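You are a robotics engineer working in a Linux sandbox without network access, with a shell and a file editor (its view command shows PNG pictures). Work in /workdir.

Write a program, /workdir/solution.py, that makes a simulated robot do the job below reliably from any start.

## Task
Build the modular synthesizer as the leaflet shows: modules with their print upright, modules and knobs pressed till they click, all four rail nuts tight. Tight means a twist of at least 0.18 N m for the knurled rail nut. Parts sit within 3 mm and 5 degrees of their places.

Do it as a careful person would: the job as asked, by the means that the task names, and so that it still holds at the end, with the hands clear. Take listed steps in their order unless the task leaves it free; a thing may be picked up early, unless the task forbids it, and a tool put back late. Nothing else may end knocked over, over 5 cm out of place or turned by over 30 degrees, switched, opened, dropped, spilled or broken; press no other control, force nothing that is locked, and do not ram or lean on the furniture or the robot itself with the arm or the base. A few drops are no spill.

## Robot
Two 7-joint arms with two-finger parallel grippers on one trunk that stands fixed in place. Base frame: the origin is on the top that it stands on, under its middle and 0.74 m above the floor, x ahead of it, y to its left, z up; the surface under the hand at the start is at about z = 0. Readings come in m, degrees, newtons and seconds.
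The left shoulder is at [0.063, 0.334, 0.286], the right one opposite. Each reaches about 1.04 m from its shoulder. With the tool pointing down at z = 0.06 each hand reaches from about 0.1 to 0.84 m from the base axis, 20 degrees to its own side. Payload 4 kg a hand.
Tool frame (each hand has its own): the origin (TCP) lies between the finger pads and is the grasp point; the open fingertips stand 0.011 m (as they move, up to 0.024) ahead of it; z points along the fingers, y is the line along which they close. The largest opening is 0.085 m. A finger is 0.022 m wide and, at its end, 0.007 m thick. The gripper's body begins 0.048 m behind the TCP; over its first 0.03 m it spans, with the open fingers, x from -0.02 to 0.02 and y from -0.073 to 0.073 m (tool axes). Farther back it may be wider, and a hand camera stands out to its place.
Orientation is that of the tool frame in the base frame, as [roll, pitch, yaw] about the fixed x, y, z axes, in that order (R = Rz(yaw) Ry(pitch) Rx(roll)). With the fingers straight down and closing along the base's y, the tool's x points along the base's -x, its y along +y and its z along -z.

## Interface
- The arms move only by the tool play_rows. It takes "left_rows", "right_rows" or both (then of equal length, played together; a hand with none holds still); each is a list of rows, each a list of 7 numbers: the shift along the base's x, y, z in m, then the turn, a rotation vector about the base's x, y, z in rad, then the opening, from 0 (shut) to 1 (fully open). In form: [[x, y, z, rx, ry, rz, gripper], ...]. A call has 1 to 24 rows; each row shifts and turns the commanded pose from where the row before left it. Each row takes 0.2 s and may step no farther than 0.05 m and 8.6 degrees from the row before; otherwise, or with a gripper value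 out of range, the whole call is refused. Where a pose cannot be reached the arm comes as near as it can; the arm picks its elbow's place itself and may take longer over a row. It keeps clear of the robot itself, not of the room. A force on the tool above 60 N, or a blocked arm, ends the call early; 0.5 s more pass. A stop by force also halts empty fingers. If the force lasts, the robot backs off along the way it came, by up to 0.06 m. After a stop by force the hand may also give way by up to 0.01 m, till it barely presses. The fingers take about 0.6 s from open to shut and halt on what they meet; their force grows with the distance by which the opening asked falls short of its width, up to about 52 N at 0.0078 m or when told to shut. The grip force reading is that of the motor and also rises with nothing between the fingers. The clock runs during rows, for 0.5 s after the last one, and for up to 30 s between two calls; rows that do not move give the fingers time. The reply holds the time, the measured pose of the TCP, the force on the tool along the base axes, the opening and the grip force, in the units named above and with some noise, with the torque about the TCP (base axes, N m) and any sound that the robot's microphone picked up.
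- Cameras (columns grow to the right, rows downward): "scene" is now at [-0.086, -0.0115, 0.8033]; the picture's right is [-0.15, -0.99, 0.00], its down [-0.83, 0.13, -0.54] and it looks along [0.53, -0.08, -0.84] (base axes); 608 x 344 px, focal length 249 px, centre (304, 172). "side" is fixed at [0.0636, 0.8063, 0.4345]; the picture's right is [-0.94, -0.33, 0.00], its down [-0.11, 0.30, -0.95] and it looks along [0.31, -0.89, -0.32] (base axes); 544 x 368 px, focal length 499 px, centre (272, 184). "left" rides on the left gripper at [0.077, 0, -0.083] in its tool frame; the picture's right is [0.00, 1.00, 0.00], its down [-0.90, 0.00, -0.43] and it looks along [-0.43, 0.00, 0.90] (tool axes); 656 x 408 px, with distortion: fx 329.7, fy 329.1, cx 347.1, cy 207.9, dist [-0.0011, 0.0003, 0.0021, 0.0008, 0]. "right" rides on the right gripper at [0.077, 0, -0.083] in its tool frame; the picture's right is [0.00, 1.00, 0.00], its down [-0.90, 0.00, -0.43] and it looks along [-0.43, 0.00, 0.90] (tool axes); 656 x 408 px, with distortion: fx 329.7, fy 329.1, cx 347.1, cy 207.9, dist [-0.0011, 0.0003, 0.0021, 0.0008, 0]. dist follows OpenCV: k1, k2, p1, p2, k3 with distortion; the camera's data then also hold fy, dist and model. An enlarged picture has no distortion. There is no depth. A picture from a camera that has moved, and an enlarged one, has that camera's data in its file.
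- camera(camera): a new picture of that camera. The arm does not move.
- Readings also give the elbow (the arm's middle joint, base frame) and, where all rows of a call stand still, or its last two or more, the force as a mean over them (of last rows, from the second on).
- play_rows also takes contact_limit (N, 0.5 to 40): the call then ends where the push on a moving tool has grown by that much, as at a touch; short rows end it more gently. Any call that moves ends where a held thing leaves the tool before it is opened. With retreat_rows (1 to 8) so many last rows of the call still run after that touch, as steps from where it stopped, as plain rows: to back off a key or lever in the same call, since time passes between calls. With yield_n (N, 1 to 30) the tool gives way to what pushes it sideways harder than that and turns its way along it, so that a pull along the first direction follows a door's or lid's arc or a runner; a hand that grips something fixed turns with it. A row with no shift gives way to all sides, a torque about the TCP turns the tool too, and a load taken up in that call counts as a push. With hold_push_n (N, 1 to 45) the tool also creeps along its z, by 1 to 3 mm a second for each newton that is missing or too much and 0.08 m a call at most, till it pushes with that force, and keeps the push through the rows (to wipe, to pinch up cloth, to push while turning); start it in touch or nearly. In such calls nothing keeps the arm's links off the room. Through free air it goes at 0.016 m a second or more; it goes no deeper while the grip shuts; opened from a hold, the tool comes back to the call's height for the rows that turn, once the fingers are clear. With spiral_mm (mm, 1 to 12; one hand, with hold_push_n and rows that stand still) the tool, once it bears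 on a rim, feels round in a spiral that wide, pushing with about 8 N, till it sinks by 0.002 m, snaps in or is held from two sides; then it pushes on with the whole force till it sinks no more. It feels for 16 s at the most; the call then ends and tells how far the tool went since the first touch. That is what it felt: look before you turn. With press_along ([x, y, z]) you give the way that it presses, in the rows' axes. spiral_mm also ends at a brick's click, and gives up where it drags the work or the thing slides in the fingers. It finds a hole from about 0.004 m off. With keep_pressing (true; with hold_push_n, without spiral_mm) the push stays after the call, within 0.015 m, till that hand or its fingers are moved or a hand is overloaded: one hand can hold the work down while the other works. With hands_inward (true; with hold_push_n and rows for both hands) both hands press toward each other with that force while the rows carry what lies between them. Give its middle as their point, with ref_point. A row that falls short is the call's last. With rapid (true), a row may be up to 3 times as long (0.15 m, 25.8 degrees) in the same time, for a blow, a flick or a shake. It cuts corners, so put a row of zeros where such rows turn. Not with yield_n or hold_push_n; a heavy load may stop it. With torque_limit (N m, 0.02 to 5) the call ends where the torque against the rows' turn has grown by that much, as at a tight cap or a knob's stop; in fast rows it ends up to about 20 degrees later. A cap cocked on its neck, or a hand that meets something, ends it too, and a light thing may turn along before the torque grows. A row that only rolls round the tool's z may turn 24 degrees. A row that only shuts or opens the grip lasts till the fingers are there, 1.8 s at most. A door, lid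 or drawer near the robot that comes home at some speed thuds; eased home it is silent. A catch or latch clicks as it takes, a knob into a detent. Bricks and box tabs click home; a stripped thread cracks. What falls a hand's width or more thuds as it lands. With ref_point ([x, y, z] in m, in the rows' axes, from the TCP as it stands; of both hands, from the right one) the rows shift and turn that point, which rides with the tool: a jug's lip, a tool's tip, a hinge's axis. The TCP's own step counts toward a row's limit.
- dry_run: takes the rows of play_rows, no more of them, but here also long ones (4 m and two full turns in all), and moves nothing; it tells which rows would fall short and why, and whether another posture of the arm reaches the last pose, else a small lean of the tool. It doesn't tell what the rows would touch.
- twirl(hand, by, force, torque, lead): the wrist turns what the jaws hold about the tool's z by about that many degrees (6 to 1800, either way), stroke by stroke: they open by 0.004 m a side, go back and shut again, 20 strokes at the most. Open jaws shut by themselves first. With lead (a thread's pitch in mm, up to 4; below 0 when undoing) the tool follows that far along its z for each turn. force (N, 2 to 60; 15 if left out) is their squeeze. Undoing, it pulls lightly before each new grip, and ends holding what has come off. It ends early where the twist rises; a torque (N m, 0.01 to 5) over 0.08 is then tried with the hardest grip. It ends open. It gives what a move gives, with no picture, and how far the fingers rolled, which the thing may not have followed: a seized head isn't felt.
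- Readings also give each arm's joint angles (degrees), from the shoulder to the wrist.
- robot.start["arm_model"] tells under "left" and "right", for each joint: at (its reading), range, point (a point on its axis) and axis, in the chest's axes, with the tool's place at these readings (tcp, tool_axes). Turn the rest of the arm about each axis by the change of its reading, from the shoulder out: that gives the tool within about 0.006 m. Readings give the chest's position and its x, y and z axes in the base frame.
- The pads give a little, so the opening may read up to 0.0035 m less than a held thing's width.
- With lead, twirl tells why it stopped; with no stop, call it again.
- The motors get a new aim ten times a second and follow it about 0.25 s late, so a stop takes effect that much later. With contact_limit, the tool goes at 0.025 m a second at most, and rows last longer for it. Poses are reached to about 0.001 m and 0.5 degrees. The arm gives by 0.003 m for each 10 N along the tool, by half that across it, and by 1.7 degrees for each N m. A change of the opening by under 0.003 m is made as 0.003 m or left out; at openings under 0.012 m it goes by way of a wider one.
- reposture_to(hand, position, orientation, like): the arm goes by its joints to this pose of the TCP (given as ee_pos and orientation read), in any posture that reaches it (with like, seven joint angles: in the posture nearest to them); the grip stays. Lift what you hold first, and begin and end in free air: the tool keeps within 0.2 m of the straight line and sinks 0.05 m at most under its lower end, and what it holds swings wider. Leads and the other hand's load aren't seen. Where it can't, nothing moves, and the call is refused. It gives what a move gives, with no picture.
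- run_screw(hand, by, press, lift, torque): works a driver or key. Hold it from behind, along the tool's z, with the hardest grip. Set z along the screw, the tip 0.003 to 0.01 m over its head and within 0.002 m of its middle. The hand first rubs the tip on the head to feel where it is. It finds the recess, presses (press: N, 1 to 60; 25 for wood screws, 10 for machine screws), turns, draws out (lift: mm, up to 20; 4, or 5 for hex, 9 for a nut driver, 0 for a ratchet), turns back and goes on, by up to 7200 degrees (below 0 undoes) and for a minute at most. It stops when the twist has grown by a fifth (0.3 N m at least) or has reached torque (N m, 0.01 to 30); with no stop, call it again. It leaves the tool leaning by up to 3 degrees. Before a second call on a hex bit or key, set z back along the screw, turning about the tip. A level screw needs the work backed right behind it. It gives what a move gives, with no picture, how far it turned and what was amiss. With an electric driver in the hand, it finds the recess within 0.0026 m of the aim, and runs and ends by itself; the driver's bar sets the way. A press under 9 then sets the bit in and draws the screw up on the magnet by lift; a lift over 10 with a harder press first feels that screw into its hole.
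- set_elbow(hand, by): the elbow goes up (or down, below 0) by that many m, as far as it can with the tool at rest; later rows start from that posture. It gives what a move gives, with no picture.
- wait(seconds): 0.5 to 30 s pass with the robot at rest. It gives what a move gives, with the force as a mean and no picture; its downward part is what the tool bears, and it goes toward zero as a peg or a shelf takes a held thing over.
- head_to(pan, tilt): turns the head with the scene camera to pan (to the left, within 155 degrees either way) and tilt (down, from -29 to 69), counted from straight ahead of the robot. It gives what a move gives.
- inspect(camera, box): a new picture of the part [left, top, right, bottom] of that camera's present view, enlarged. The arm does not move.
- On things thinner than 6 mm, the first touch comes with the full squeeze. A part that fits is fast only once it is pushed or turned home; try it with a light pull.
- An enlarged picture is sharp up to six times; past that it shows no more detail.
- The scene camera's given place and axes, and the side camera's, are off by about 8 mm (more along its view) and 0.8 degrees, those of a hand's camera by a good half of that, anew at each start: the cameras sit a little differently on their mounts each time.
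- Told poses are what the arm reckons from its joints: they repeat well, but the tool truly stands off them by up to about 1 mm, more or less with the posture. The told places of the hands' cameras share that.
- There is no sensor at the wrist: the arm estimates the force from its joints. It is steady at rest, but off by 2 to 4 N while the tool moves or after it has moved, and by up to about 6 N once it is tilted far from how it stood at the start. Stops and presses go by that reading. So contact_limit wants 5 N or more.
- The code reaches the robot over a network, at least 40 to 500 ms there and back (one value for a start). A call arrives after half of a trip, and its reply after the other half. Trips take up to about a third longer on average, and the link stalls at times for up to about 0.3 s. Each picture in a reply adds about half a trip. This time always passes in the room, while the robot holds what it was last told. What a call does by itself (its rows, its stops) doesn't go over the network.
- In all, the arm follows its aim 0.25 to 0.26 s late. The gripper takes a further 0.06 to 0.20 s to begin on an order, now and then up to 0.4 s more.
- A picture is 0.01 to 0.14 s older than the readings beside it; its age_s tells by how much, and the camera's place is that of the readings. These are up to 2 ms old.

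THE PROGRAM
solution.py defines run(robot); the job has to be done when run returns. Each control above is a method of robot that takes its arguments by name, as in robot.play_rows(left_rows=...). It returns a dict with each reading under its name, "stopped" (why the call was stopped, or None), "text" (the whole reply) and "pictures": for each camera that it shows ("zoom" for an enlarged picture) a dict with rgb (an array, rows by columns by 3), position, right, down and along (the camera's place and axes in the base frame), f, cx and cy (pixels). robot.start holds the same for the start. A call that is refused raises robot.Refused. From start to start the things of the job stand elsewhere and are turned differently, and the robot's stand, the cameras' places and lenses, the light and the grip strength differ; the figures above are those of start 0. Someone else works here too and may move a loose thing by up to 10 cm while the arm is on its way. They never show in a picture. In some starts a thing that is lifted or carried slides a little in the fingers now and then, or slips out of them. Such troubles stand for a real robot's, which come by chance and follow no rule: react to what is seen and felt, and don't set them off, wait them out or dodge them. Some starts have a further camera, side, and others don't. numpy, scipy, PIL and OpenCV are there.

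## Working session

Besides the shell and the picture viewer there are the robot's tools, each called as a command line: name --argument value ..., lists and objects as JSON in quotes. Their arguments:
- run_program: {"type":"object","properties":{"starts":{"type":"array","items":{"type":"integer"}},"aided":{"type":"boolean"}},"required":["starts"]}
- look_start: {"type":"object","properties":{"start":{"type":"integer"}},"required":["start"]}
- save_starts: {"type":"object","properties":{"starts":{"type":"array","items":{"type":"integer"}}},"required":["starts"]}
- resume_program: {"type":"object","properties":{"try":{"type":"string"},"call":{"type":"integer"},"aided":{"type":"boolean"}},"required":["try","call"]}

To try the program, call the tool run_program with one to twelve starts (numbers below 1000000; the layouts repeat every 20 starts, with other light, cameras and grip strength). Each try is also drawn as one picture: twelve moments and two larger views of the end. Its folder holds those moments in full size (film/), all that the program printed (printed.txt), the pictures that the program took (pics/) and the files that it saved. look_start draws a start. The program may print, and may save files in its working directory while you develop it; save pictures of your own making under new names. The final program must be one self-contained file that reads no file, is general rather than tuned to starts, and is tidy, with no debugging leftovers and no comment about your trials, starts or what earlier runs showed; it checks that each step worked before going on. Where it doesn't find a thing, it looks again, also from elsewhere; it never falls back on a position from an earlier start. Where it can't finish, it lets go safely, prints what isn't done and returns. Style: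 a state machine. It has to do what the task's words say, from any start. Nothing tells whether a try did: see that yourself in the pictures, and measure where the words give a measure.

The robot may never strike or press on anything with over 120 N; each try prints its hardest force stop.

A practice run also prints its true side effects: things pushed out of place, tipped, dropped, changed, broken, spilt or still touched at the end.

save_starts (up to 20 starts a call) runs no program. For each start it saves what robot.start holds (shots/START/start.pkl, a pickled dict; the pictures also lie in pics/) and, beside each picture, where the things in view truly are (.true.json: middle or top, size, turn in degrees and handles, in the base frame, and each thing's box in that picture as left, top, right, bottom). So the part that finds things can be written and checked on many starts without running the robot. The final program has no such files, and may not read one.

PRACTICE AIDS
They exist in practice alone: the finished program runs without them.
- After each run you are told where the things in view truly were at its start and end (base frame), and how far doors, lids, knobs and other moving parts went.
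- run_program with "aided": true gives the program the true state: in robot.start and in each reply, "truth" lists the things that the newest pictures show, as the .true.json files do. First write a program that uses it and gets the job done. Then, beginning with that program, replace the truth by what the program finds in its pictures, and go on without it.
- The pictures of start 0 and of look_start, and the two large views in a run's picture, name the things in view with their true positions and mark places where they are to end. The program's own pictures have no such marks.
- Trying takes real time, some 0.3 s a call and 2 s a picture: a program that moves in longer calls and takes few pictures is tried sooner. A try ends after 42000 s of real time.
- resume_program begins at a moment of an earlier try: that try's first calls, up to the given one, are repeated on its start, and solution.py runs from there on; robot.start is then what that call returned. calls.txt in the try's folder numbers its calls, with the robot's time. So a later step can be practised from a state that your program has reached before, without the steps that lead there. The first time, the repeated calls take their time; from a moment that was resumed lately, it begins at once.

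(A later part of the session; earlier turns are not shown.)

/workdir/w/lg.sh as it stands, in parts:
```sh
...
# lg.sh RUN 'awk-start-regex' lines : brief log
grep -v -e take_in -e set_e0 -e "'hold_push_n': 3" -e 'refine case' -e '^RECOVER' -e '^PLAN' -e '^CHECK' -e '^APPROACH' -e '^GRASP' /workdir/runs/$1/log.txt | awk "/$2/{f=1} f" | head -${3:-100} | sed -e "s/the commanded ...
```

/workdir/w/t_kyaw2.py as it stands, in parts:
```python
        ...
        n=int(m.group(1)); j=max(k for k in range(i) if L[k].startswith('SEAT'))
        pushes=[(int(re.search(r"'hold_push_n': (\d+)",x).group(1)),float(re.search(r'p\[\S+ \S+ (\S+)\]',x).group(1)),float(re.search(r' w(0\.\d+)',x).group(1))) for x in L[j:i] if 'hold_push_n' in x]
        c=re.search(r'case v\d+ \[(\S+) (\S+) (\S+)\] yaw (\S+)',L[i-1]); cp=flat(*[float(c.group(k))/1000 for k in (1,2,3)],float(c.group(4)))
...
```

```bash
cd /workdir && grep -e '^    case' runs/023_start74/log.txt; grep -v -e take_in -e set_e0 -e "'hold_push_n': 3" runs/023_start74/log.txt | awk '/^FIND .242/{f=1} f' | grep -e '^SEAT' -e '^PRESS' -e 'hold_push_n.: 7' -e '!!' -e 'grasp' | head -40 | sed -e "s/the commanded pose is now the measured one//" -e "s/'hold_push_n'/push/" -e "s/'contact_limit'/lim/" -e 's/ real [0-9]*//' -e 's/stopped in row//' | cut -c1-150; grep -c 'did not go into' runs/02[03]_*/log.txt | grep -v ':0'; grep -B6 -A3 'fell short' runs/023_start74/log.txt | cut -c1-220; cat src/g_calib.py
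```

```text
    case [349.5 -150.2 11.0] yaw -90.01 tilt 0.00 ['[0.0 0.0 0.0][0. 0. 0.]', '[-1.4 2.1 4.9][0.38 0.39 0.02]']
    case [351.0 -150.0 11.0] yaw -90.01 tilt 0.00 ['[0.4 8.3 4.9][-0.11 -0.63 -0.03]', '[-1.4 2.1 4.9][0.38 0.39 0.02]']
    grasp left cost 0.0 direct True lean -0 yaw 270 
SEAT [264 t425] wobbler module offsets [-0.7 -0.4 0.2 -0.7 -0.6 0.1]
   [267 t432.6] l play_5 {push: 7} p[351.2 -104.9 110.1] o[179.5, -0.2, 90.0] F[-3.0, -0.1, 5.7] w0.0081  
!! seat: the wobbler module did not go into its place
SEAT [272 t436] wobbler module offsets [0.4 -1.5 0.4 0.4 -1.6 0.4]
   [275 t443.5] l play_5 {push: 7} p[349.8 -106.3 100.6] o[-179.8, -2.0, 89.9] F[-4.2, -1.4, -0.1] w0.0081  
PRESS [275 t444] offsets [-1.6 -1.8 15.0 -1.6 -2.1 14.5]
    grasp left cost 0.2 direct True lean 0 yaw 198 
!! align: the left hand was stopped:  7 (left hand): the held thing left the tool; 
    grasp left cost 0.0 direct True lean -0 yaw 216 
SEAT [328 t520] filter module offsets [-0.3 -3.0 0.2 -0.3 -2.7 0.3]
   [331 t526.5] l play_5 {push: 7} p[351.5 -150.2 110.5] o[179.5, -0.1, 89.8] F[-2.4, 1.4, 5.6] w0.0081  
!! seat: the filter module did not go into its place
SEAT [336 t530] filter module offsets [1.0 -0.1 0.0 1.0 -0.2 0.0]
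   [342 t540.9] l play_5 {push: 7} p[349.2 -150.7 108.9] o[179.7, 0.0, 89.8] F[-4.8, 1.0, 5.8] w0.0081  
!! seat: the filter module did not go into its place
SEAT [347 t545] filter module offsets [0.1 0.1 0.2 0.1 -0.0 0.2]
   [350 t552.2] l play_5 {push: 7} p[349.6 -150.8 87.5] o[-180.0, 0.0, 89.8] F[-2.8, 0.2, 6.2] w0.0081  
PRESS [350 t552] offsets [-1.4 -1.6 0.7 -1.4 -1.9 0.3]
    grasp right cost 0.1 direct True lean 0 yaw 90 
SEAT [379 t594] envelope module offsets [1.9 -0.7 0.1 1.9 -0.7 -0.1]
   [389 t611.5] r play_5 {push: 7} p[350.3 -205.5 87.1] o[-179.9, 0.0, -89.6] F[-1.5, -2.0, 5.5] w0.0081  
PRESS [389 t612] offsets [0.5 -0.2 0.7 0.5 0.6 0.5]
    grasp right cost 0.0 direct True lean -0 yaw 90 
SEAT [418 t652] output module offsets [0.4 0.3 -0.6 0.4 0.1 -0.6]
   [421 t659.2] r play_5 {push: 7} p[349.9 -253.4 87.7] o[-179.9, 0.2, -90.1] F[0.5, -3.2, 5.5] w0.0081  
PRESS [421 t659] offsets [-0.1 0.4 1.6 -0.1 0.4 1.4]
    grasp right cost 0.7 direct True lean -0 yaw 89 
SEAT [454 t709] lower rail offsets [1.3 1.6 -0.2 0.7 1.6 1.6]
   [458 t718.0] r play_5 {push: 7} p[288.8 -77.1 83.6] o[179.9, 0.1, 90.0] F[0.8, -1.5, 8.0] w0.0148  
    grasp right cost 0.7 direct True lean 0 yaw -89 
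SEAT [486 t756] upper rail offsets [-0.5 0.0 -0.2 0.5 0.0 -1.0]
   [489 t762.7] r play_5 {push: 7} p[410.5 -75.3 84.2] o[-179.7, -0.3, 89.9] F[-0.8, -2.4, 6.9] w0.0148  
    grasp right cost 0.3 direct True lean -0 yaw -90 
SEAT [517 t802] lower left rail nut offsets [-1.4 -0.0 -0.5]
   [521 t825.5] r play_5 {push: 7, 'spiral_mm': 4} p[289.1 -9.2 100.8] o[-179.7, -0.8, 0.4] F[2.4, -2.6, 6.9] w0.0252  ['the right tool went since the
    grasp right cost 0.3 direct True lean 0 yaw 180 
SEAT [567 t1072] upper left rail nut offsets [-1.5 0.3 0.4]
   [571 t1094.7] r play_5 {push: 7, 'spiral_mm': 4} p[409.5 -9.4 100.3] o[-179.1, -0.8, -1.3] F[8.9, 7.6, 3.4] w0.0252  ['the right tool went since th
!! tighten: the right hand fell short
runs/020_start58/log.txt:1
runs/023_start74/log.txt:8
SEAT [567 t1072 real 1886] upper left rail nut offsets [-1.5 0.3 0.4]
   [570 t1077.2] r play_7 {'contact_limit': 6} p[410.3 -8.8 106.6] o[-179.7, 0.0, 0.0] F[1.0, -1.6, 0.9] w0.0252 stopped in row 4 (right hand): TOUCH 
   [571 t1094.7] r play_5 {'hold_push_n': 7, 'spiral_mm': 4} p[409.5 -9.4 100.3] o[-179.1, -0.8, -1.3] F[8.9, 7.6, 3.4] w0.0252  ['the right tool went since the first touch: [-0.0003, -0.0002, -0.0011]']
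RELEASE [571 t1095 real 1968] offsets [-0.9 0.1 4.6]
   [572 t1096.2] r play_4 {'hold_push_n': 3} p[409.5 -9.4 100.3] o[-179.0, -0.8, -1.3] F[8.8, 7.4, 3.3] w0.0252  
TIGHTEN [573 t1098 real 1980] 
!! tighten: the right hand fell short
RECOVER [574 t1100 real 1983] 
    take_in v579 ra0.7(209,390) kn1.0(376,-486) kn0.9(311,-337) kn0.9(400,-600) kn0.9(287,-571) kn1.0(267,-477) kn0.8(186,-548) kn0.9(183,-405) kn0.8(202,-364) ra1.0(582,-520) ra0.9(459,-576) kn0.5(414,-4) kn0.6(307,-11)
CHOOSE [579 t1105 real 1991] r elbow 0.68 j[ 56  20   9 102   5  50 -51]


# ---------------------------------------------------------------- the cameras' mounts

def sight_empty_case(view, case, first):
    """The case's pose in a picture of a camera whose mount is only roughly known."""
    guesses = case.spot(view, case.pose[:2, 3], 0.15) if first else [case.pose]
    fits = [Fit(case.pose)]
    for guess in guesses:
        pose = search_pose([view], case.edges, guess, 0.008 if first else 0.016, 3, rise=0.02 if first else 0.004)
        fits.append(fit_pose([view], case.edges, pose, (0.01, 0.01, 0.01, 1.5, 1.5, 3), reaches=(0.003, 0.002, 0.001)))
    return max(fits, key=lambda fit: fit.share)


def solve_mount(case, sightings):
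    """The camera's true place on the hand and the case's pose, from the case as seen in several pictures."""
    traces = [(view, traces_for([view], case.edges, pose, 0.001)[0]) for view, pose in sightings]
    peaks = [trace.peaks() for _, trace in traces]
    start = on_mat(sightings[0][1])
    slack = np.concatenate([[0.008] * 3, [0.015] * 3, [0.02, 0.02, 0.0003, 0.001, 0.001, 0.05],
                            ([0.0002] * 3 + [0.0006] * 3) * len(sightings)])

    def misses(change):
        parts = (change * slack).reshape(-1, 6)
        mount, placed = NOMINAL_MOUNT @ nudge(parts[0]), start @ nudge(parts[1])
        return np.concatenate([
            (trace.offset_of(view.project(apply(placed, trace.edges.points), view.tool @ mount @ nudge(play)))
             - offsets)[found] for (view, trace), (offsets, found), play in zip(traces, peaks, parts[2:])])

    change = np.zeros(len(slack))
    for width in (30, 2, 0.7):
        change = least_squares(lambda c: np.concatenate([robust(misses(c), width), 0.7 * c]), change, max_nfev=12).x
    if np.abs(change[12:]).max() > 6:
        raise Trouble("the pictures of the case disagree")
    parts = (change * slack).reshape(-1, 6)
    return NOMINAL_MOUNT @ nudge(parts[0]), on_mat(start @ nudge(parts[1]))


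def on_mat(pose):
    return flat(pose[0, 3], pose[1, 3], MAT_TOP, yaw_of(pose))
```

```bash
cd /workdir; ls; ls bak; wc -l src/*.py; ls runs | tail -20
```

```text
bak
dev.sh
mk.sh
pics
runs
shots
solution.py
src
start0
w
src0
src1
src2
src3
src4
src4b
src5
src6
src6b
   143 src/a_geom.py
   293 src/b_view.py
   643 src/c_parts.py
   354 src/d_hand.py
   247 src/e_bench.py
   290 src/f_plan.py
    40 src/g_calib.py
   538 src/h_job.py
  2548 total
020_start63
020_start67
020_start68
020_start70
021_start52
022_start56
023_start60
023_start61
023_start62
023_start64
023_start65
023_start66
023_start69
023_start72
023_start74
023_start76
023_start78
023_start90
024_start76
025_start76
```

```bash
cd /workdir; cat src/h_job.py
```

```text
# ---------------------------------------------------------------- the job

State = enum.Enum("State", "LOCATE CALIBRATE SURVEY CHOOSE SEARCH FIND PLAN APPROACH GRASP STAGE ALIGN SEAT PRESS "
                           "TIGHTEN RELEASE CHECK RECOVER LEAVE END")

HEAD_POSES = ((0, 55), (-25, 55), (25, 55), (0, 40), (-45, 60), (45, 60))
CALIBRATION_STATIONS = ((0, 180, 0, 0.34), (-0.06, 90, 0, 0.22), (0.06, 90, 0, 0.22), (0, 180, 22, 0.26),
                        (0.06, 270, 0, 0.22), (-0.06, 270, 0, 0.22))
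SURVEY_SPOTS = ((0.09, 0), (0.11, 0.33), (-0.13, 0.33), (-0.13, -0.33), (0.11, -0.33), (0.06, -0.56), (-0.14, -0.56))
SEARCH_VIEWS = ((180, 22), (100, 5), (260, 5), (140, 35), (220, -5), (180, 0))
PRESS_FORCES = (15, 25, 35, 45, 45)
NUT_PITCH, NUT_TURNS, NUT_TORQUES = 0.001, 6.0, (0.38, 0.3, 0.24)
MEASURED, TWIST_EMPTY, TWIST_LOADED = 2.0, 45, 75
MOST_TROUBLES, MOST_STAGINGS, MOST_STEPS = 50, 5, 900


class Job:
    """The state machine. Each state is the method of its name, and gives the next state."""

    def __init__(self, robot):
        self.rig = Rig(robot)
        self.bench = Bench([hand.shoulder for hand in self.rig.hands])
        self.case = self.bench.case
        self.planner = Planner(self.rig, self.bench)
        self.uncalibrated = [self.rig.right, self.rig.left]
        self.head_poses = list(HEAD_POSES)
        self.surveyed = False
        self.troubles = self.searches = self.misfits = 0
        self.thing = self.hand = self.hold = self.grip = self.place = self.goal = self.last_seen = None
        self.direct = self.clicked = False

    def run(self, state=State.LOCATE):
        for step in itertools.count():
            if step == MOST_STEPS:
                state = State.LEAVE
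            if state is State.END:
                return
            try:
                state = getattr(self, state.name.lower())()
            except Trouble as trouble:
                print(f"{state.name.lower()}: {trouble}")
                self.troubles += 1
                state = State.RECOVER if self.troubles < MOST_TROUBLES else State.LEAVE

    # moving

    def load(self):
        """Points on what the working hand holds, in the tool's frame."""
        return np.zeros((0, 3)) if self.grip is None else apply(inverse(self.grip), self.thing.part.shape())

    def try_travel(self, hand, pose):
        """Brings a hand through free air to a pose, if there is a way. The other hand goes to rest first.

        Where a straight way would wind the arm up, it goes by its joints instead; a load is carried low if it can be.
        """
        if self.rig.working not in (None, hand):
            self.park(self.rig.working)
        self.rig.working = hand
        if self.glide(hand, pose, TWIST_EMPTY if self.grip is None else TWIST_LOADED):
            return True
        if not self.swing(hand, pose) and abs(hand.joints[2]) > 15:
            self.swing(hand, hand.pose)
        return self.glide(hand, pose, np.inf)

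    def glide(self, hand, pose, most_twist):
        way = next((way for way in self.planner.routes(hand, pose, self.load(), most_twist) if hand.can_follow(way)), None)
        if way:
            hand.move(way, rest=3)
            hand.raise_elbow()
        return bool(way)

    def swing(self, hand, pose):
        way, stops = self.planner.swing(hand, pose, self.load()) or (None, None)
        if way is None:
            return False
        if hand.follow(way, rest=1)["stopped"]:
            raise Trouble(f"the {hand.name} hand was stopped as it rose")
        return all(hand.reposture(joints) for joints in stops)

    def travel(self, hand, pose):
        if not self.try_travel(hand, pose):
            raise Trouble(f"the {hand.name} hand has no way there")

    def park(self, hand):
        self.travel(hand, hand.rest)
        self.rig.working = None

    def park_both(self):
        for hand in self.rig.hands:
            self.rig.working = None
            self.park(hand)

    def back_off(self, hand, height=0.05):
        reply = hand.shift(height * way_up(hand.pose), step=0.031, rest=2)
        if reply["stopped"]:
            raise Trouble(f"the {hand.name} hand was stopped: {reply['stopped']}")

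    def look_down(self, point, distance, yaws=(180,), leans=(22,), hands=None):
        """A whole picture of the table round a point, by the nearer hand that gets there; None if none does."""
        hands = hands or sorted(self.rig.hands, key=lambda hand: np.linalg.norm(point - hand.shoulder)
                                - 0.12 * (hand is self.rig.working))
        for hand, yaw, lean in itertools.product(hands, yaws, leans):
            pose = self.planner.within_reach(hand, hand.camera_at(point, distance, pointing(yaw, lean), (0.53, 0.38)))
            if self.planner.ease(hand, pose) > 0 and self.try_travel(hand, pose):
                if self.grip is None and hand.opening < FULL_OPENING:
                    hand.set_opening(FULL_OPENING)
                return hand.look()
        return None

    # getting to know the table

    def locate(self):
        """Finds the case roughly with the head's camera."""
        self.park_both()
        if not self.head_poses:
            return State.LEAVE
        pan, tilt = self.head_poses.pop(0)
        self.rig.call("head_to", pan=pan, tilt=tilt)
        found = self.case.spot(self.rig.scene(), (0.4, 0), 0.55, 0.006)
        if not found:
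            raise Trouble("the case was not seen")
        self.case.pose = found[0]
        self.bench.place_mat(flat(found[0][0, 3] + 0.06, found[0][1, 3], MAT_TOP))
        for hand in self.rig.hands:
            hand.rest = hand.resting_place(np.clip(hand.side * found[0][1, 3] + 0.52, 0.36, 0.6))
        self.park_both()
        return State.CALIBRATE if self.uncalibrated else State.SURVEY

    def calibrate(self):
        """Looks at the empty case from several sides to learn where a hand's camera truly sits."""
        hand, sightings = self.uncalibrated[0], []
        for along, yaw, lean, distance in CALIBRATION_STATIONS:
            target = apply(self.case.pose, (0, 0, CASE_RAIL_TOP)) - along * Y
            pose = self.planner.within_reach(hand, hand.camera_at(target, distance, pointing(yaw, lean), (0.53, 0.42)))
            if not self.try_travel(hand, pose):
                continue
            view = hand.look(self.case.outline() if sightings else None, 0.005)
            fit = sight_empty_case(view, self.case, not sightings)
            if fit.share > 0.6:
                sightings.append((view, fit.pose))
                hand.mount, self.case.pose = solve_mount(self.case, sightings)
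        if len(sightings) < 4:
            raise Trouble(f"the {hand.name} camera did not see the case well")
        self.uncalibrated.remove(hand)
        return State.CALIBRATE if self.uncalibrated else State.SURVEY

    def survey(self):
        """Maps the mat, what stands round it, and the loose parts."""
        self.bench.place_mat(flat(self.case.pose[0, 3] + 0.06, self.case.pose[1, 3], MAT_TOP))
        views = [self.look_down(apply(self.bench.mat, (x, y, 0)), 0.36, (180, 150, 210)) for x, y in SURVEY_SPOTS]
        views = [view for view in views if view]
        self.bench.fit_mat(views)
        for view in views:
            self.bench.take_in(view)
        self.surveyed = True
        return State.CHOOSE

    def choose(self):
        """Picks a loose part for the leaflet's next step."""
        self.thing = None
        self.place = next((place for place in self.case.places if place.filled and not place.fast), None)
        if self.place:
            return State.TIGHTEN
        if not self.case.open_places():
            return State.LEAVE
        self.bench.loose = [thing for thing in self.bench.loose if self.case.open_places(thing.part)]
        part = self.case.open_places()[0].part
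        things = [thing for thing in self.bench.things(part) if thing.failures < 8]
        if not things:
            return State.SEARCH
        self.thing = min(things, key=lambda thing: 0.7 * thing.failures - thing.score
                         + 0.3 * np.linalg.norm(thing.middle - self.case.pose[:3, 3])
                         + 8 * max(0.0, self.bench.beyond_mat(thing.middle) - 0.05))
        self.misfits = 0
        return State.FIND

    def search(self):
        """Looks over the table and the case again, from other sides each time, till the next part shows."""
        if self.searches == len(SEARCH_VIEWS):
            return State.LEAVE
        part = self.case.open_places()[0].part
        yaw, lean = SEARCH_VIEWS[self.searches]
        self.searches += 1
        if self.searches % 2 == 0:
            self.bench.mistaken.clear()
        self.bench.loose = [thing for thing in self.bench.loose if thing.failures < 8]
        spots = [apply(self.bench.mat, (x, y, 0)) for x in (-0.2, -0.04, 0.13) for y in np.arange(-0.56, 0.57, 0.28)]
        near = self.case.pose[:3, 3] if self.last_seen is None else self.last_seen
        for spot in sorted(spots, key=lambda spot: np.linalg.norm(spot - near)):
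            view = self.look_down(spot, 0.3, (yaw, 180), (lean, 10))
            if view:
                self.bench.take_in(view, astray=True)
            if any(thing.score > 0.55 for thing in self.bench.things(part)):
                break
        return State.CHOOSE

    # taking a part

    def find(self):
        """Looks at the chosen part from close by, to learn just how it lies."""
        thing, part = self.thing, self.thing.part
        stations = self.planner.stations(thing, self.rig.hands)
        hand = next((hand for hand, pose in stations[:8] if self.try_travel(hand, pose)), None)
        if hand is None:
            raise Trouble(f"no camera gets near the {part.name}")
        if hand.opening < 0.06:
            hand.set_opening(FULL_OPENING)
        self.last_seen = thing.middle
        self.bench.take_in(hand.look(), astray=self.bench.over_case(thing.middle, 0.01))
        if thing not in self.bench.loose:
            return State.CHOOSE
        fit, views = self.measure(hand)
        if fit.share < 0.5 or (part in MODULES and not part.has_colour(views[0], fit.pose)):
            self.bench.doubt(thing, views[0].eye)
            return State.CHOOSE
        place, rise = self.case.place_of(part, fit.pose)
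        if place and (place.filled or place is thing.fitted_at or part is NUT):
            self.bench.loose.remove(thing)
            if not place.filled:
                place.filled, place.fast = True, place is thing.fitted_at and rise < 0.003
                place.turns = float(np.clip(NUT_TURNS + 1 - rise / NUT_PITCH, 0, NUT_TURNS))
            return State.CHOOSE
        thing.pose, thing.score, thing.symmetry, thing.fitted_at = fit.pose, MEASURED, part.symmetry, None
        if part is KNOB and tilt_of(fit.pose) < 20:
            angle = KNOB.pointer(views[-1], fit.pose)
            if angle is not None:
                thing.pose, thing.symmetry = fit.pose @ flat(0, 0, 0, angle), (0,)
            elif len(thing.poor_eyes) < 2:
                thing.poor_eyes.append(views[0].eye)
                return State.FIND
        return State.PLAN

    def measure(self, hand):
        """The chosen part's fit and its pictures; where one leaves doubt, a second is taken from a side that shows it."""
        thing, part = self.thing, self.thing.part
        blockers, floors = self.bench.blockers(thing), self.bench.floors(thing.middle)
        views = [hand.look(thing.outline(), 0.022)]
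        fit = first = part.measure(views, thing.pose, blockers, floors)
        if part.in_doubt(first) and first.share > 0.38:
            asides = (pose for pose in self.planner.side_steps(hand, first.pose) if self.try_travel(hand, pose))
            for _ in itertools.islice(asides, 3):
                views[1:] = [hand.look(apply(first.pose, part.shape(0.05)), 0.022)]
                fit = part.measure(views, first.pose, blockers, floors)
                if fit.share > 0.7 * first.share or first.share < 0.6:
                    break
        return fit, views

    def plan(self):
        modes = ((False, False), (True, False), (True, True))[min(len(self.thing.tried) // 2, 2):]
        plan = next(filter(None, (self.planner.grasp(self.thing, tight, lean) for tight, lean in modes)), None)
        if plan is None:
            self.thing.score = 1.0
            raise Trouble(f"there is no room to take the {self.thing.part.name}")
        self.hand, self.hold, self.direct = plan.hand, plan.hold, plan.direct
        return State.APPROACH

    def approach(self):
        """Brings the open fingers over the part and checks that it is still there."""
        hand, thing = self.hand, self.thing
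        tool = thing.pose @ self.hold.grip
        thing.tried.append((hand, tool))
        self.travel(hand, shifted(tool, HOVER * way_up(tool)))
        hand.set_opening(self.hold.opening)
        view = hand.look(thing.outline(), 0.012)
        fit = thing.part.refine(view, thing.pose, self.bench.blockers(thing))
        if fit.share < 0.4 or (self.hold.straight and fit.doubt > 0.0012):
            thing.score = 1.0
            raise Trouble(f"the {thing.part.name} is not where it was")
        thing.pose = fit.pose
        return State.GRASP

    def grasp(self):
        hand, thing, hold = self.hand, self.thing, self.hold
        tool = thing.pose @ hold.grip
        above = shifted(tool, HOVER * 0.7 * way_up(tool))
        hand.move([above], 0.01, 3)
        hand.settle(above)
        reply = hand.shift(tool[:3, 3] - hand.pose[:3, 3], step=0.004, rest=2, contact_limit=10)
        if np.linalg.norm(hand.pose[:3, 3] - tool[:3, 3]) > 0.003:
            raise Trouble(f"the fingers did not get down to the {thing.part.name}: {reply['stopped']}")
        hand.set_opening(hold.width - 0.001)
        hand.set_opening(0)
        if not hand.holds(hold):
            hand.set_opening(hold.opening)
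            raise Trouble(f"the fingers did not close on the {thing.part.name}")
        miss = inverse(tool) @ hand.pose
        self.grip = hold.grip @ frame(turn(Y, np.degrees(miss[0, 2])), miss[:3, 3] * [1, 0, 1])
        self.bench.take_out(thing)
        self.lift(0.035)
        return State.ALIGN if self.direct else State.STAGE

    def lift(self, height):
        reply = self.hand.shift(height * Z, step=0.012, rest=2)
        if reply["stopped"] or not self.hand.holds(self.hold):
            raise Trouble(f"the {self.thing.part.name} was not lifted: {reply['stopped']}")

    def sight_load(self):
        """Sees how the held part sits in the fingers now; tells whether it shows there."""
        hand, part = self.hand, self.thing.part
        if not hand.holds(self.hold):
            raise Trouble(f"the {part.name} is no longer held")
        view = hand.look(apply(hand.pose, self.load()), 0.012)
        pose = part.in_hand(view, self.grip, self.hold)
        if pose is None:
            return False
        self.grip = inverse(pose) @ view.tool
        angle = KNOB.pointer(view, pose) if part is KNOB and self.thing.stagings < MOST_STAGINGS else None
        if angle is not None and (abs(angle) > 3.5 or len(self.thing.symmetry) > 1):
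            self.grip, self.thing.symmetry = flat(0, 0, 0, -angle) @ self.grip, (0,)
        return True

    def stage(self):
        """Sets the held part on a free spot of the mat, from where it can be taken better."""
        hand, thing, hold = self.hand, self.thing, self.hold
        self.sight_load()
        relief = self.bench.relief()
        takers = self.planner.fitting_holds(thing, relief)
        _, tool = self.planner.staging(hand, thing, self.grip, hold, relief, takers, hand.pose[:3, 3])
        if tool is None:
            self.put_down()
            return State.FIND
        planned = tool @ inverse(self.grip)
        self.travel(hand, shifted(tool, 0.02 * Z))
        self.sight_load()
        lowest = apply(hand.pose, self.load())[:, 2].min() - apply(planned, thing.part.shape())[:, 2].min()
        hand.shift(-Z * min(lowest + 0.0005, 0.021), step=0.003, rest=2, contact_limit=11)
        self.let_go()
        return State.FIND

    def put_down(self):
        """Leaves the held part on a free spot, however it sits in the fingers; failing that, on what lies under it."""
        hand, relief = self.hand, self.bench.relief()
        _, tool = self.planner.staging(hand, self.thing, self.grip, self.hold, relief, [], hand.pose[:3, 3], anyhow=True)
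        if tool is not None:
            self.try_travel(hand, shifted(tool, 0.02 * Z))
        points = np.vstack([self.load(), tool_shape(self.hold.opening, self.hold.width)])
        hand.shift(-Z * max(0.0, relief.gap(apply(hand.pose, points))), step=0.004, contact_limit=14)
        self.let_go()

    def let_go(self):
        """Opens the hand over the table, and notes the part where it is left."""
        thing = self.thing
        thing.pose, thing.score = self.hand.pose @ inverse(self.grip), 1.0
        thing.poor_eyes, thing.tried, thing.stagings = [], [], thing.stagings + 1
        self.hand.set_opening(self.hold.opening)
        self.grip = None
        self.bench.loose.append(thing)
        self.back_off(self.hand)

    # fitting it

    def held_blocks(self, tool):
        return [] if self.grip is None else [block.moved(tool @ inverse(self.grip)) for block in self.thing.part.blocks]

    def sight_case(self, hand):
        """Sees anew where the case stands; where it has been moved, looks for it from higher up."""
        view = hand.look(self.case.outline(), 0.0)
        fit = self.case.refine(view, self.case.pose, self.held_blocks(view.tool))
        if fit.share < 0.45:
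            view = self.look_down(self.case.pose[:3, 3], 0.36, (tool_yaw(hand.pose), 180), (10,), [hand])
            guesses = [self.case.pose] + (self.case.spot(view, self.case.pose[:2, 3], 0.16) if view else [])
            fits = [self.case.refine(view, guess, self.held_blocks(view.tool), 0.012, 3) for guess in guesses if view]
            fit = max([Fit(self.case.pose)] + fits, key=lambda fit: fit.share)
        if fit.share < 0.45:
            raise Trouble("the case was not seen")
        moved = np.abs(apply(fit.pose, RAIL.marks) - apply(self.case.pose, RAIL.marks)).max()
        self.case.pose = fit.pose
        return moved

    def align(self):
        """Holds the part over its place, and sees both in the same camera."""
        hand, thing, part = self.hand, self.thing, self.thing.part
        for _ in range(4):
            symmetry = thing.symmetry
            _, self.place, goal = self.planner.delivery(hand, part, symmetry, self.grip, self.hold, self.bench.relief())
            if self.place is None:
                return State.STAGE
            seat = inverse(self.case.pose) @ goal
            self.travel(hand, shifted(goal @ self.grip, part.overlook * Z))
            if not self.sight_load() and thing.stagings < MOST_STAGINGS:
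                return State.STAGE
            self.sight_case(hand)
            self.goal = self.case.pose @ seat
            if np.abs(self.offsets(part.overlook)).max() < 0.004 and self.askew() < 4 and thing.symmetry == symmetry:
                return State.SEAT
        raise Trouble(f"the {part.name} did not come to rest over its place")

    def offsets(self, height):
        """How far the held part's marks are from where they belong, at that height over its place."""
        marks = self.thing.part.marks
        return apply(self.hand.pose @ inverse(self.grip), marks) - apply(self.goal, marks) - height * Z

    def askew(self):
        return abs(wrap(tool_yaw(self.goal @ self.grip) - tool_yaw(self.hand.pose)))

    def height(self):
        return float(self.offsets(0)[:, 2].mean())

    def seat(self):
        """Lowers the part till it bears, and checks that it went in."""
        hand, part = self.hand, self.thing.part
        entry = shifted(self.goal @ self.grip, part.entry * Z)
        hand.move([entry], 0.01, 3)
        for _ in range(7):
            if np.abs(self.offsets(part.entry)[:, :2]).max() < 0.0005:
                break
            hand.move(sweep(hand.pose, entry, 0, [0.6]), 0.01, 3)
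        text = hand.shift(-Z * (self.height() + 0.001), step=0.003, contact_limit=6)["text"]
        low, high = part.bearing
        text += hand.push(7, -Z, **({"spiral_mm": 4} if part.lying_height and self.height() > high else {}))["text"]
        if not (low < self.height() < high and hand.holds(self.hold)):
            raise Trouble(f"the {part.name} did not go into its place")
        self.clicked = "snap" in text
        if part is KNOB and not self.clicked and self.sight_load() and self.askew() > 4:
            raise Trouble("the knob has turned in the fingers")
        return State.RELEASE if part in (RAIL, NUT) else State.PRESS

    def press(self):
        """Pushes harder by steps till the part clicks."""
        for force in PRESS_FORCES:
            self.clicked = self.clicked or "snap" in self.hand.push(force, -Z)["text"]
        if not self.clicked:
            raise Trouble(f"the {self.thing.part.name} did not click")
        return State.RELEASE

    def release(self):
        """Eases the push off before the fingers open."""
        hand, place = self.hand, self.place
        hand.push(3, -Z, 4)
        hand.set_opening(self.hold.width + RELEASE)
        self.grip = None
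        place.filled, place.fast, place.turns = True, place.part is not NUT, 0.0
        return State.CHECK if place.fast else State.TIGHTEN

    def tighten(self):
        """Turns a nut further down its stud, till it takes the torque at the thread's end."""
        hand, place = self.hand, self.place
        if place.turns > NUT_TURNS + 2 * len(NUT_TORQUES):
            place.failures += 1
            if place.failures > 2:
                return State.LEAVE
            self.reopen(place)
            raise Trouble(f"the {place.label} does not get tight")
        self.reach_nut()
        torque = NUT_TORQUES[int(np.clip((place.turns - NUT_TURNS) // 2, 0, len(NUT_TORQUES) - 1))]
        reply, turns = hand.twirl(np.clip(NUT_TURNS + 1 - place.turns, 1, 5), torque, NUT_PITCH * (place.turns < NUT_TURNS))
        place.turns += turns
        if "rose to the torque" in reply["text"]:
            place.fast = place.turns > NUT_TURNS - 1
            if not place.fast:
                place.turns = max(place.turns - abs(hand.twirl(-0.5, 0.5, -NUT_PITCH)[1]), 0.0)
                raise Trouble(f"the {place.label} jammed on its stud")
        elif reply["stopped"] or turns < 0.1:
            raise Trouble(f"the {place.label} did not turn: {reply['stopped']}")
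        return State.CHECK if place.fast else State.TIGHTEN

    def reach_nut(self):
        """Sets the open fingers evenly round the nut on its stud."""
        hand, place = self.hand, self.place
        nut = place.pose @ frame(None, Z * NUT_PITCH * max(NUT_TURNS - place.turns, 0))
        tool = self.planner.twirling(hand, self.case.pose @ nut)
        if abs(hand.joints[2]) > TWIST_LOADED:
            self.back_off(hand)
        if np.linalg.norm(hand.pose[:3, 3] - tool[:3, 3]) > 0.012:
            self.travel(hand, shifted(tool, 0.05 * Z))
            hand.set_opening(NUT.width + 0.012)
            self.sight_case(hand)
            if not self.case.shows_fitted(hand.look(tool[:3, 3], 0.04), place, self.case.pose @ nut):
                self.reopen(place)
                raise Trouble(f"the {place.label} is not on its stud")
            tool = self.planner.twirling(hand, self.case.pose @ nut)
            hand.follow([tool], 0.004, contact_limit=10)
        hand.move([tool], 0.01, 3)
        hand.settle(tool, angle=0.5)

    def check(self):
        """Draws the hand up and sees that the part stayed in its place; else it is looked for as a loose one."""
        hand, place = self.hand, self.place
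        self.back_off(hand, 0.06)
        self.sight_case(hand)
        goal = self.case.pose @ place.pose
        if not self.case.shows_fitted(hand.look(apply(goal, place.part.shape(0.05)), 0.03), place, goal):
            self.reopen(place).fitted_at = place
            raise Trouble(f"the {place.label} does not show in its place")
        self.searches = 0
        return State.CHOOSE

    def reopen(self, place):
        place.filled = place.fast = False
        self.thing = Thing(place.part, self.case.pose @ place.pose, MEASURED)
        self.bench.loose.append(self.thing)
        return self.thing

    # when something went wrong

    def recover(self):
        """Gets the hand clear, and goes on from what is in it and under it."""
        if not self.surveyed:
            return State.LOCATE
        hand = self.rig.working or self.hand or self.rig.right
        if self.thing:
            self.thing.failures += 1
        if self.grip is not None and hand.holds(self.hold):
            self.misfits += 1
            if self.misfits > 4:
                self.put_down()
                return State.CHOOSE
            self.lift(0.04)
            return State.ALIGN if self.direct and self.misfits < 3 else State.STAGE
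        lost, self.grip = self.grip is not None, None
        if lost:
            hand.set_opening(self.hold.opening)
        self.last_seen = hand.pose[:3, 3] * [1, 1, 0]
        if lost or hand.pose[2, 3] < 0.2:
            self.back_off(hand)
            view = self.look_down(self.last_seen, 0.3, (tool_yaw(hand.pose), 180), (10, 22), [hand])
            if view:
                self.bench.take_in(view, astray=True)
        return State.CHOOSE

    def leave(self):
        """Lets go of anything still held, clears both hands away and tells what is not done."""
        try:
            if self.grip is not None:
                self.put_down()
            if self.rig.working:
                self.park(self.rig.working)
        except Trouble as trouble:
            print(f"leave: {trouble}")
        missing = [place.label for place in self.case.places if not place.fast]
        print("Not done: " + ", ".join(missing) if missing else "The synthesizer is built.")
        return State.END


def run(robot):
    Job(robot).run()
```

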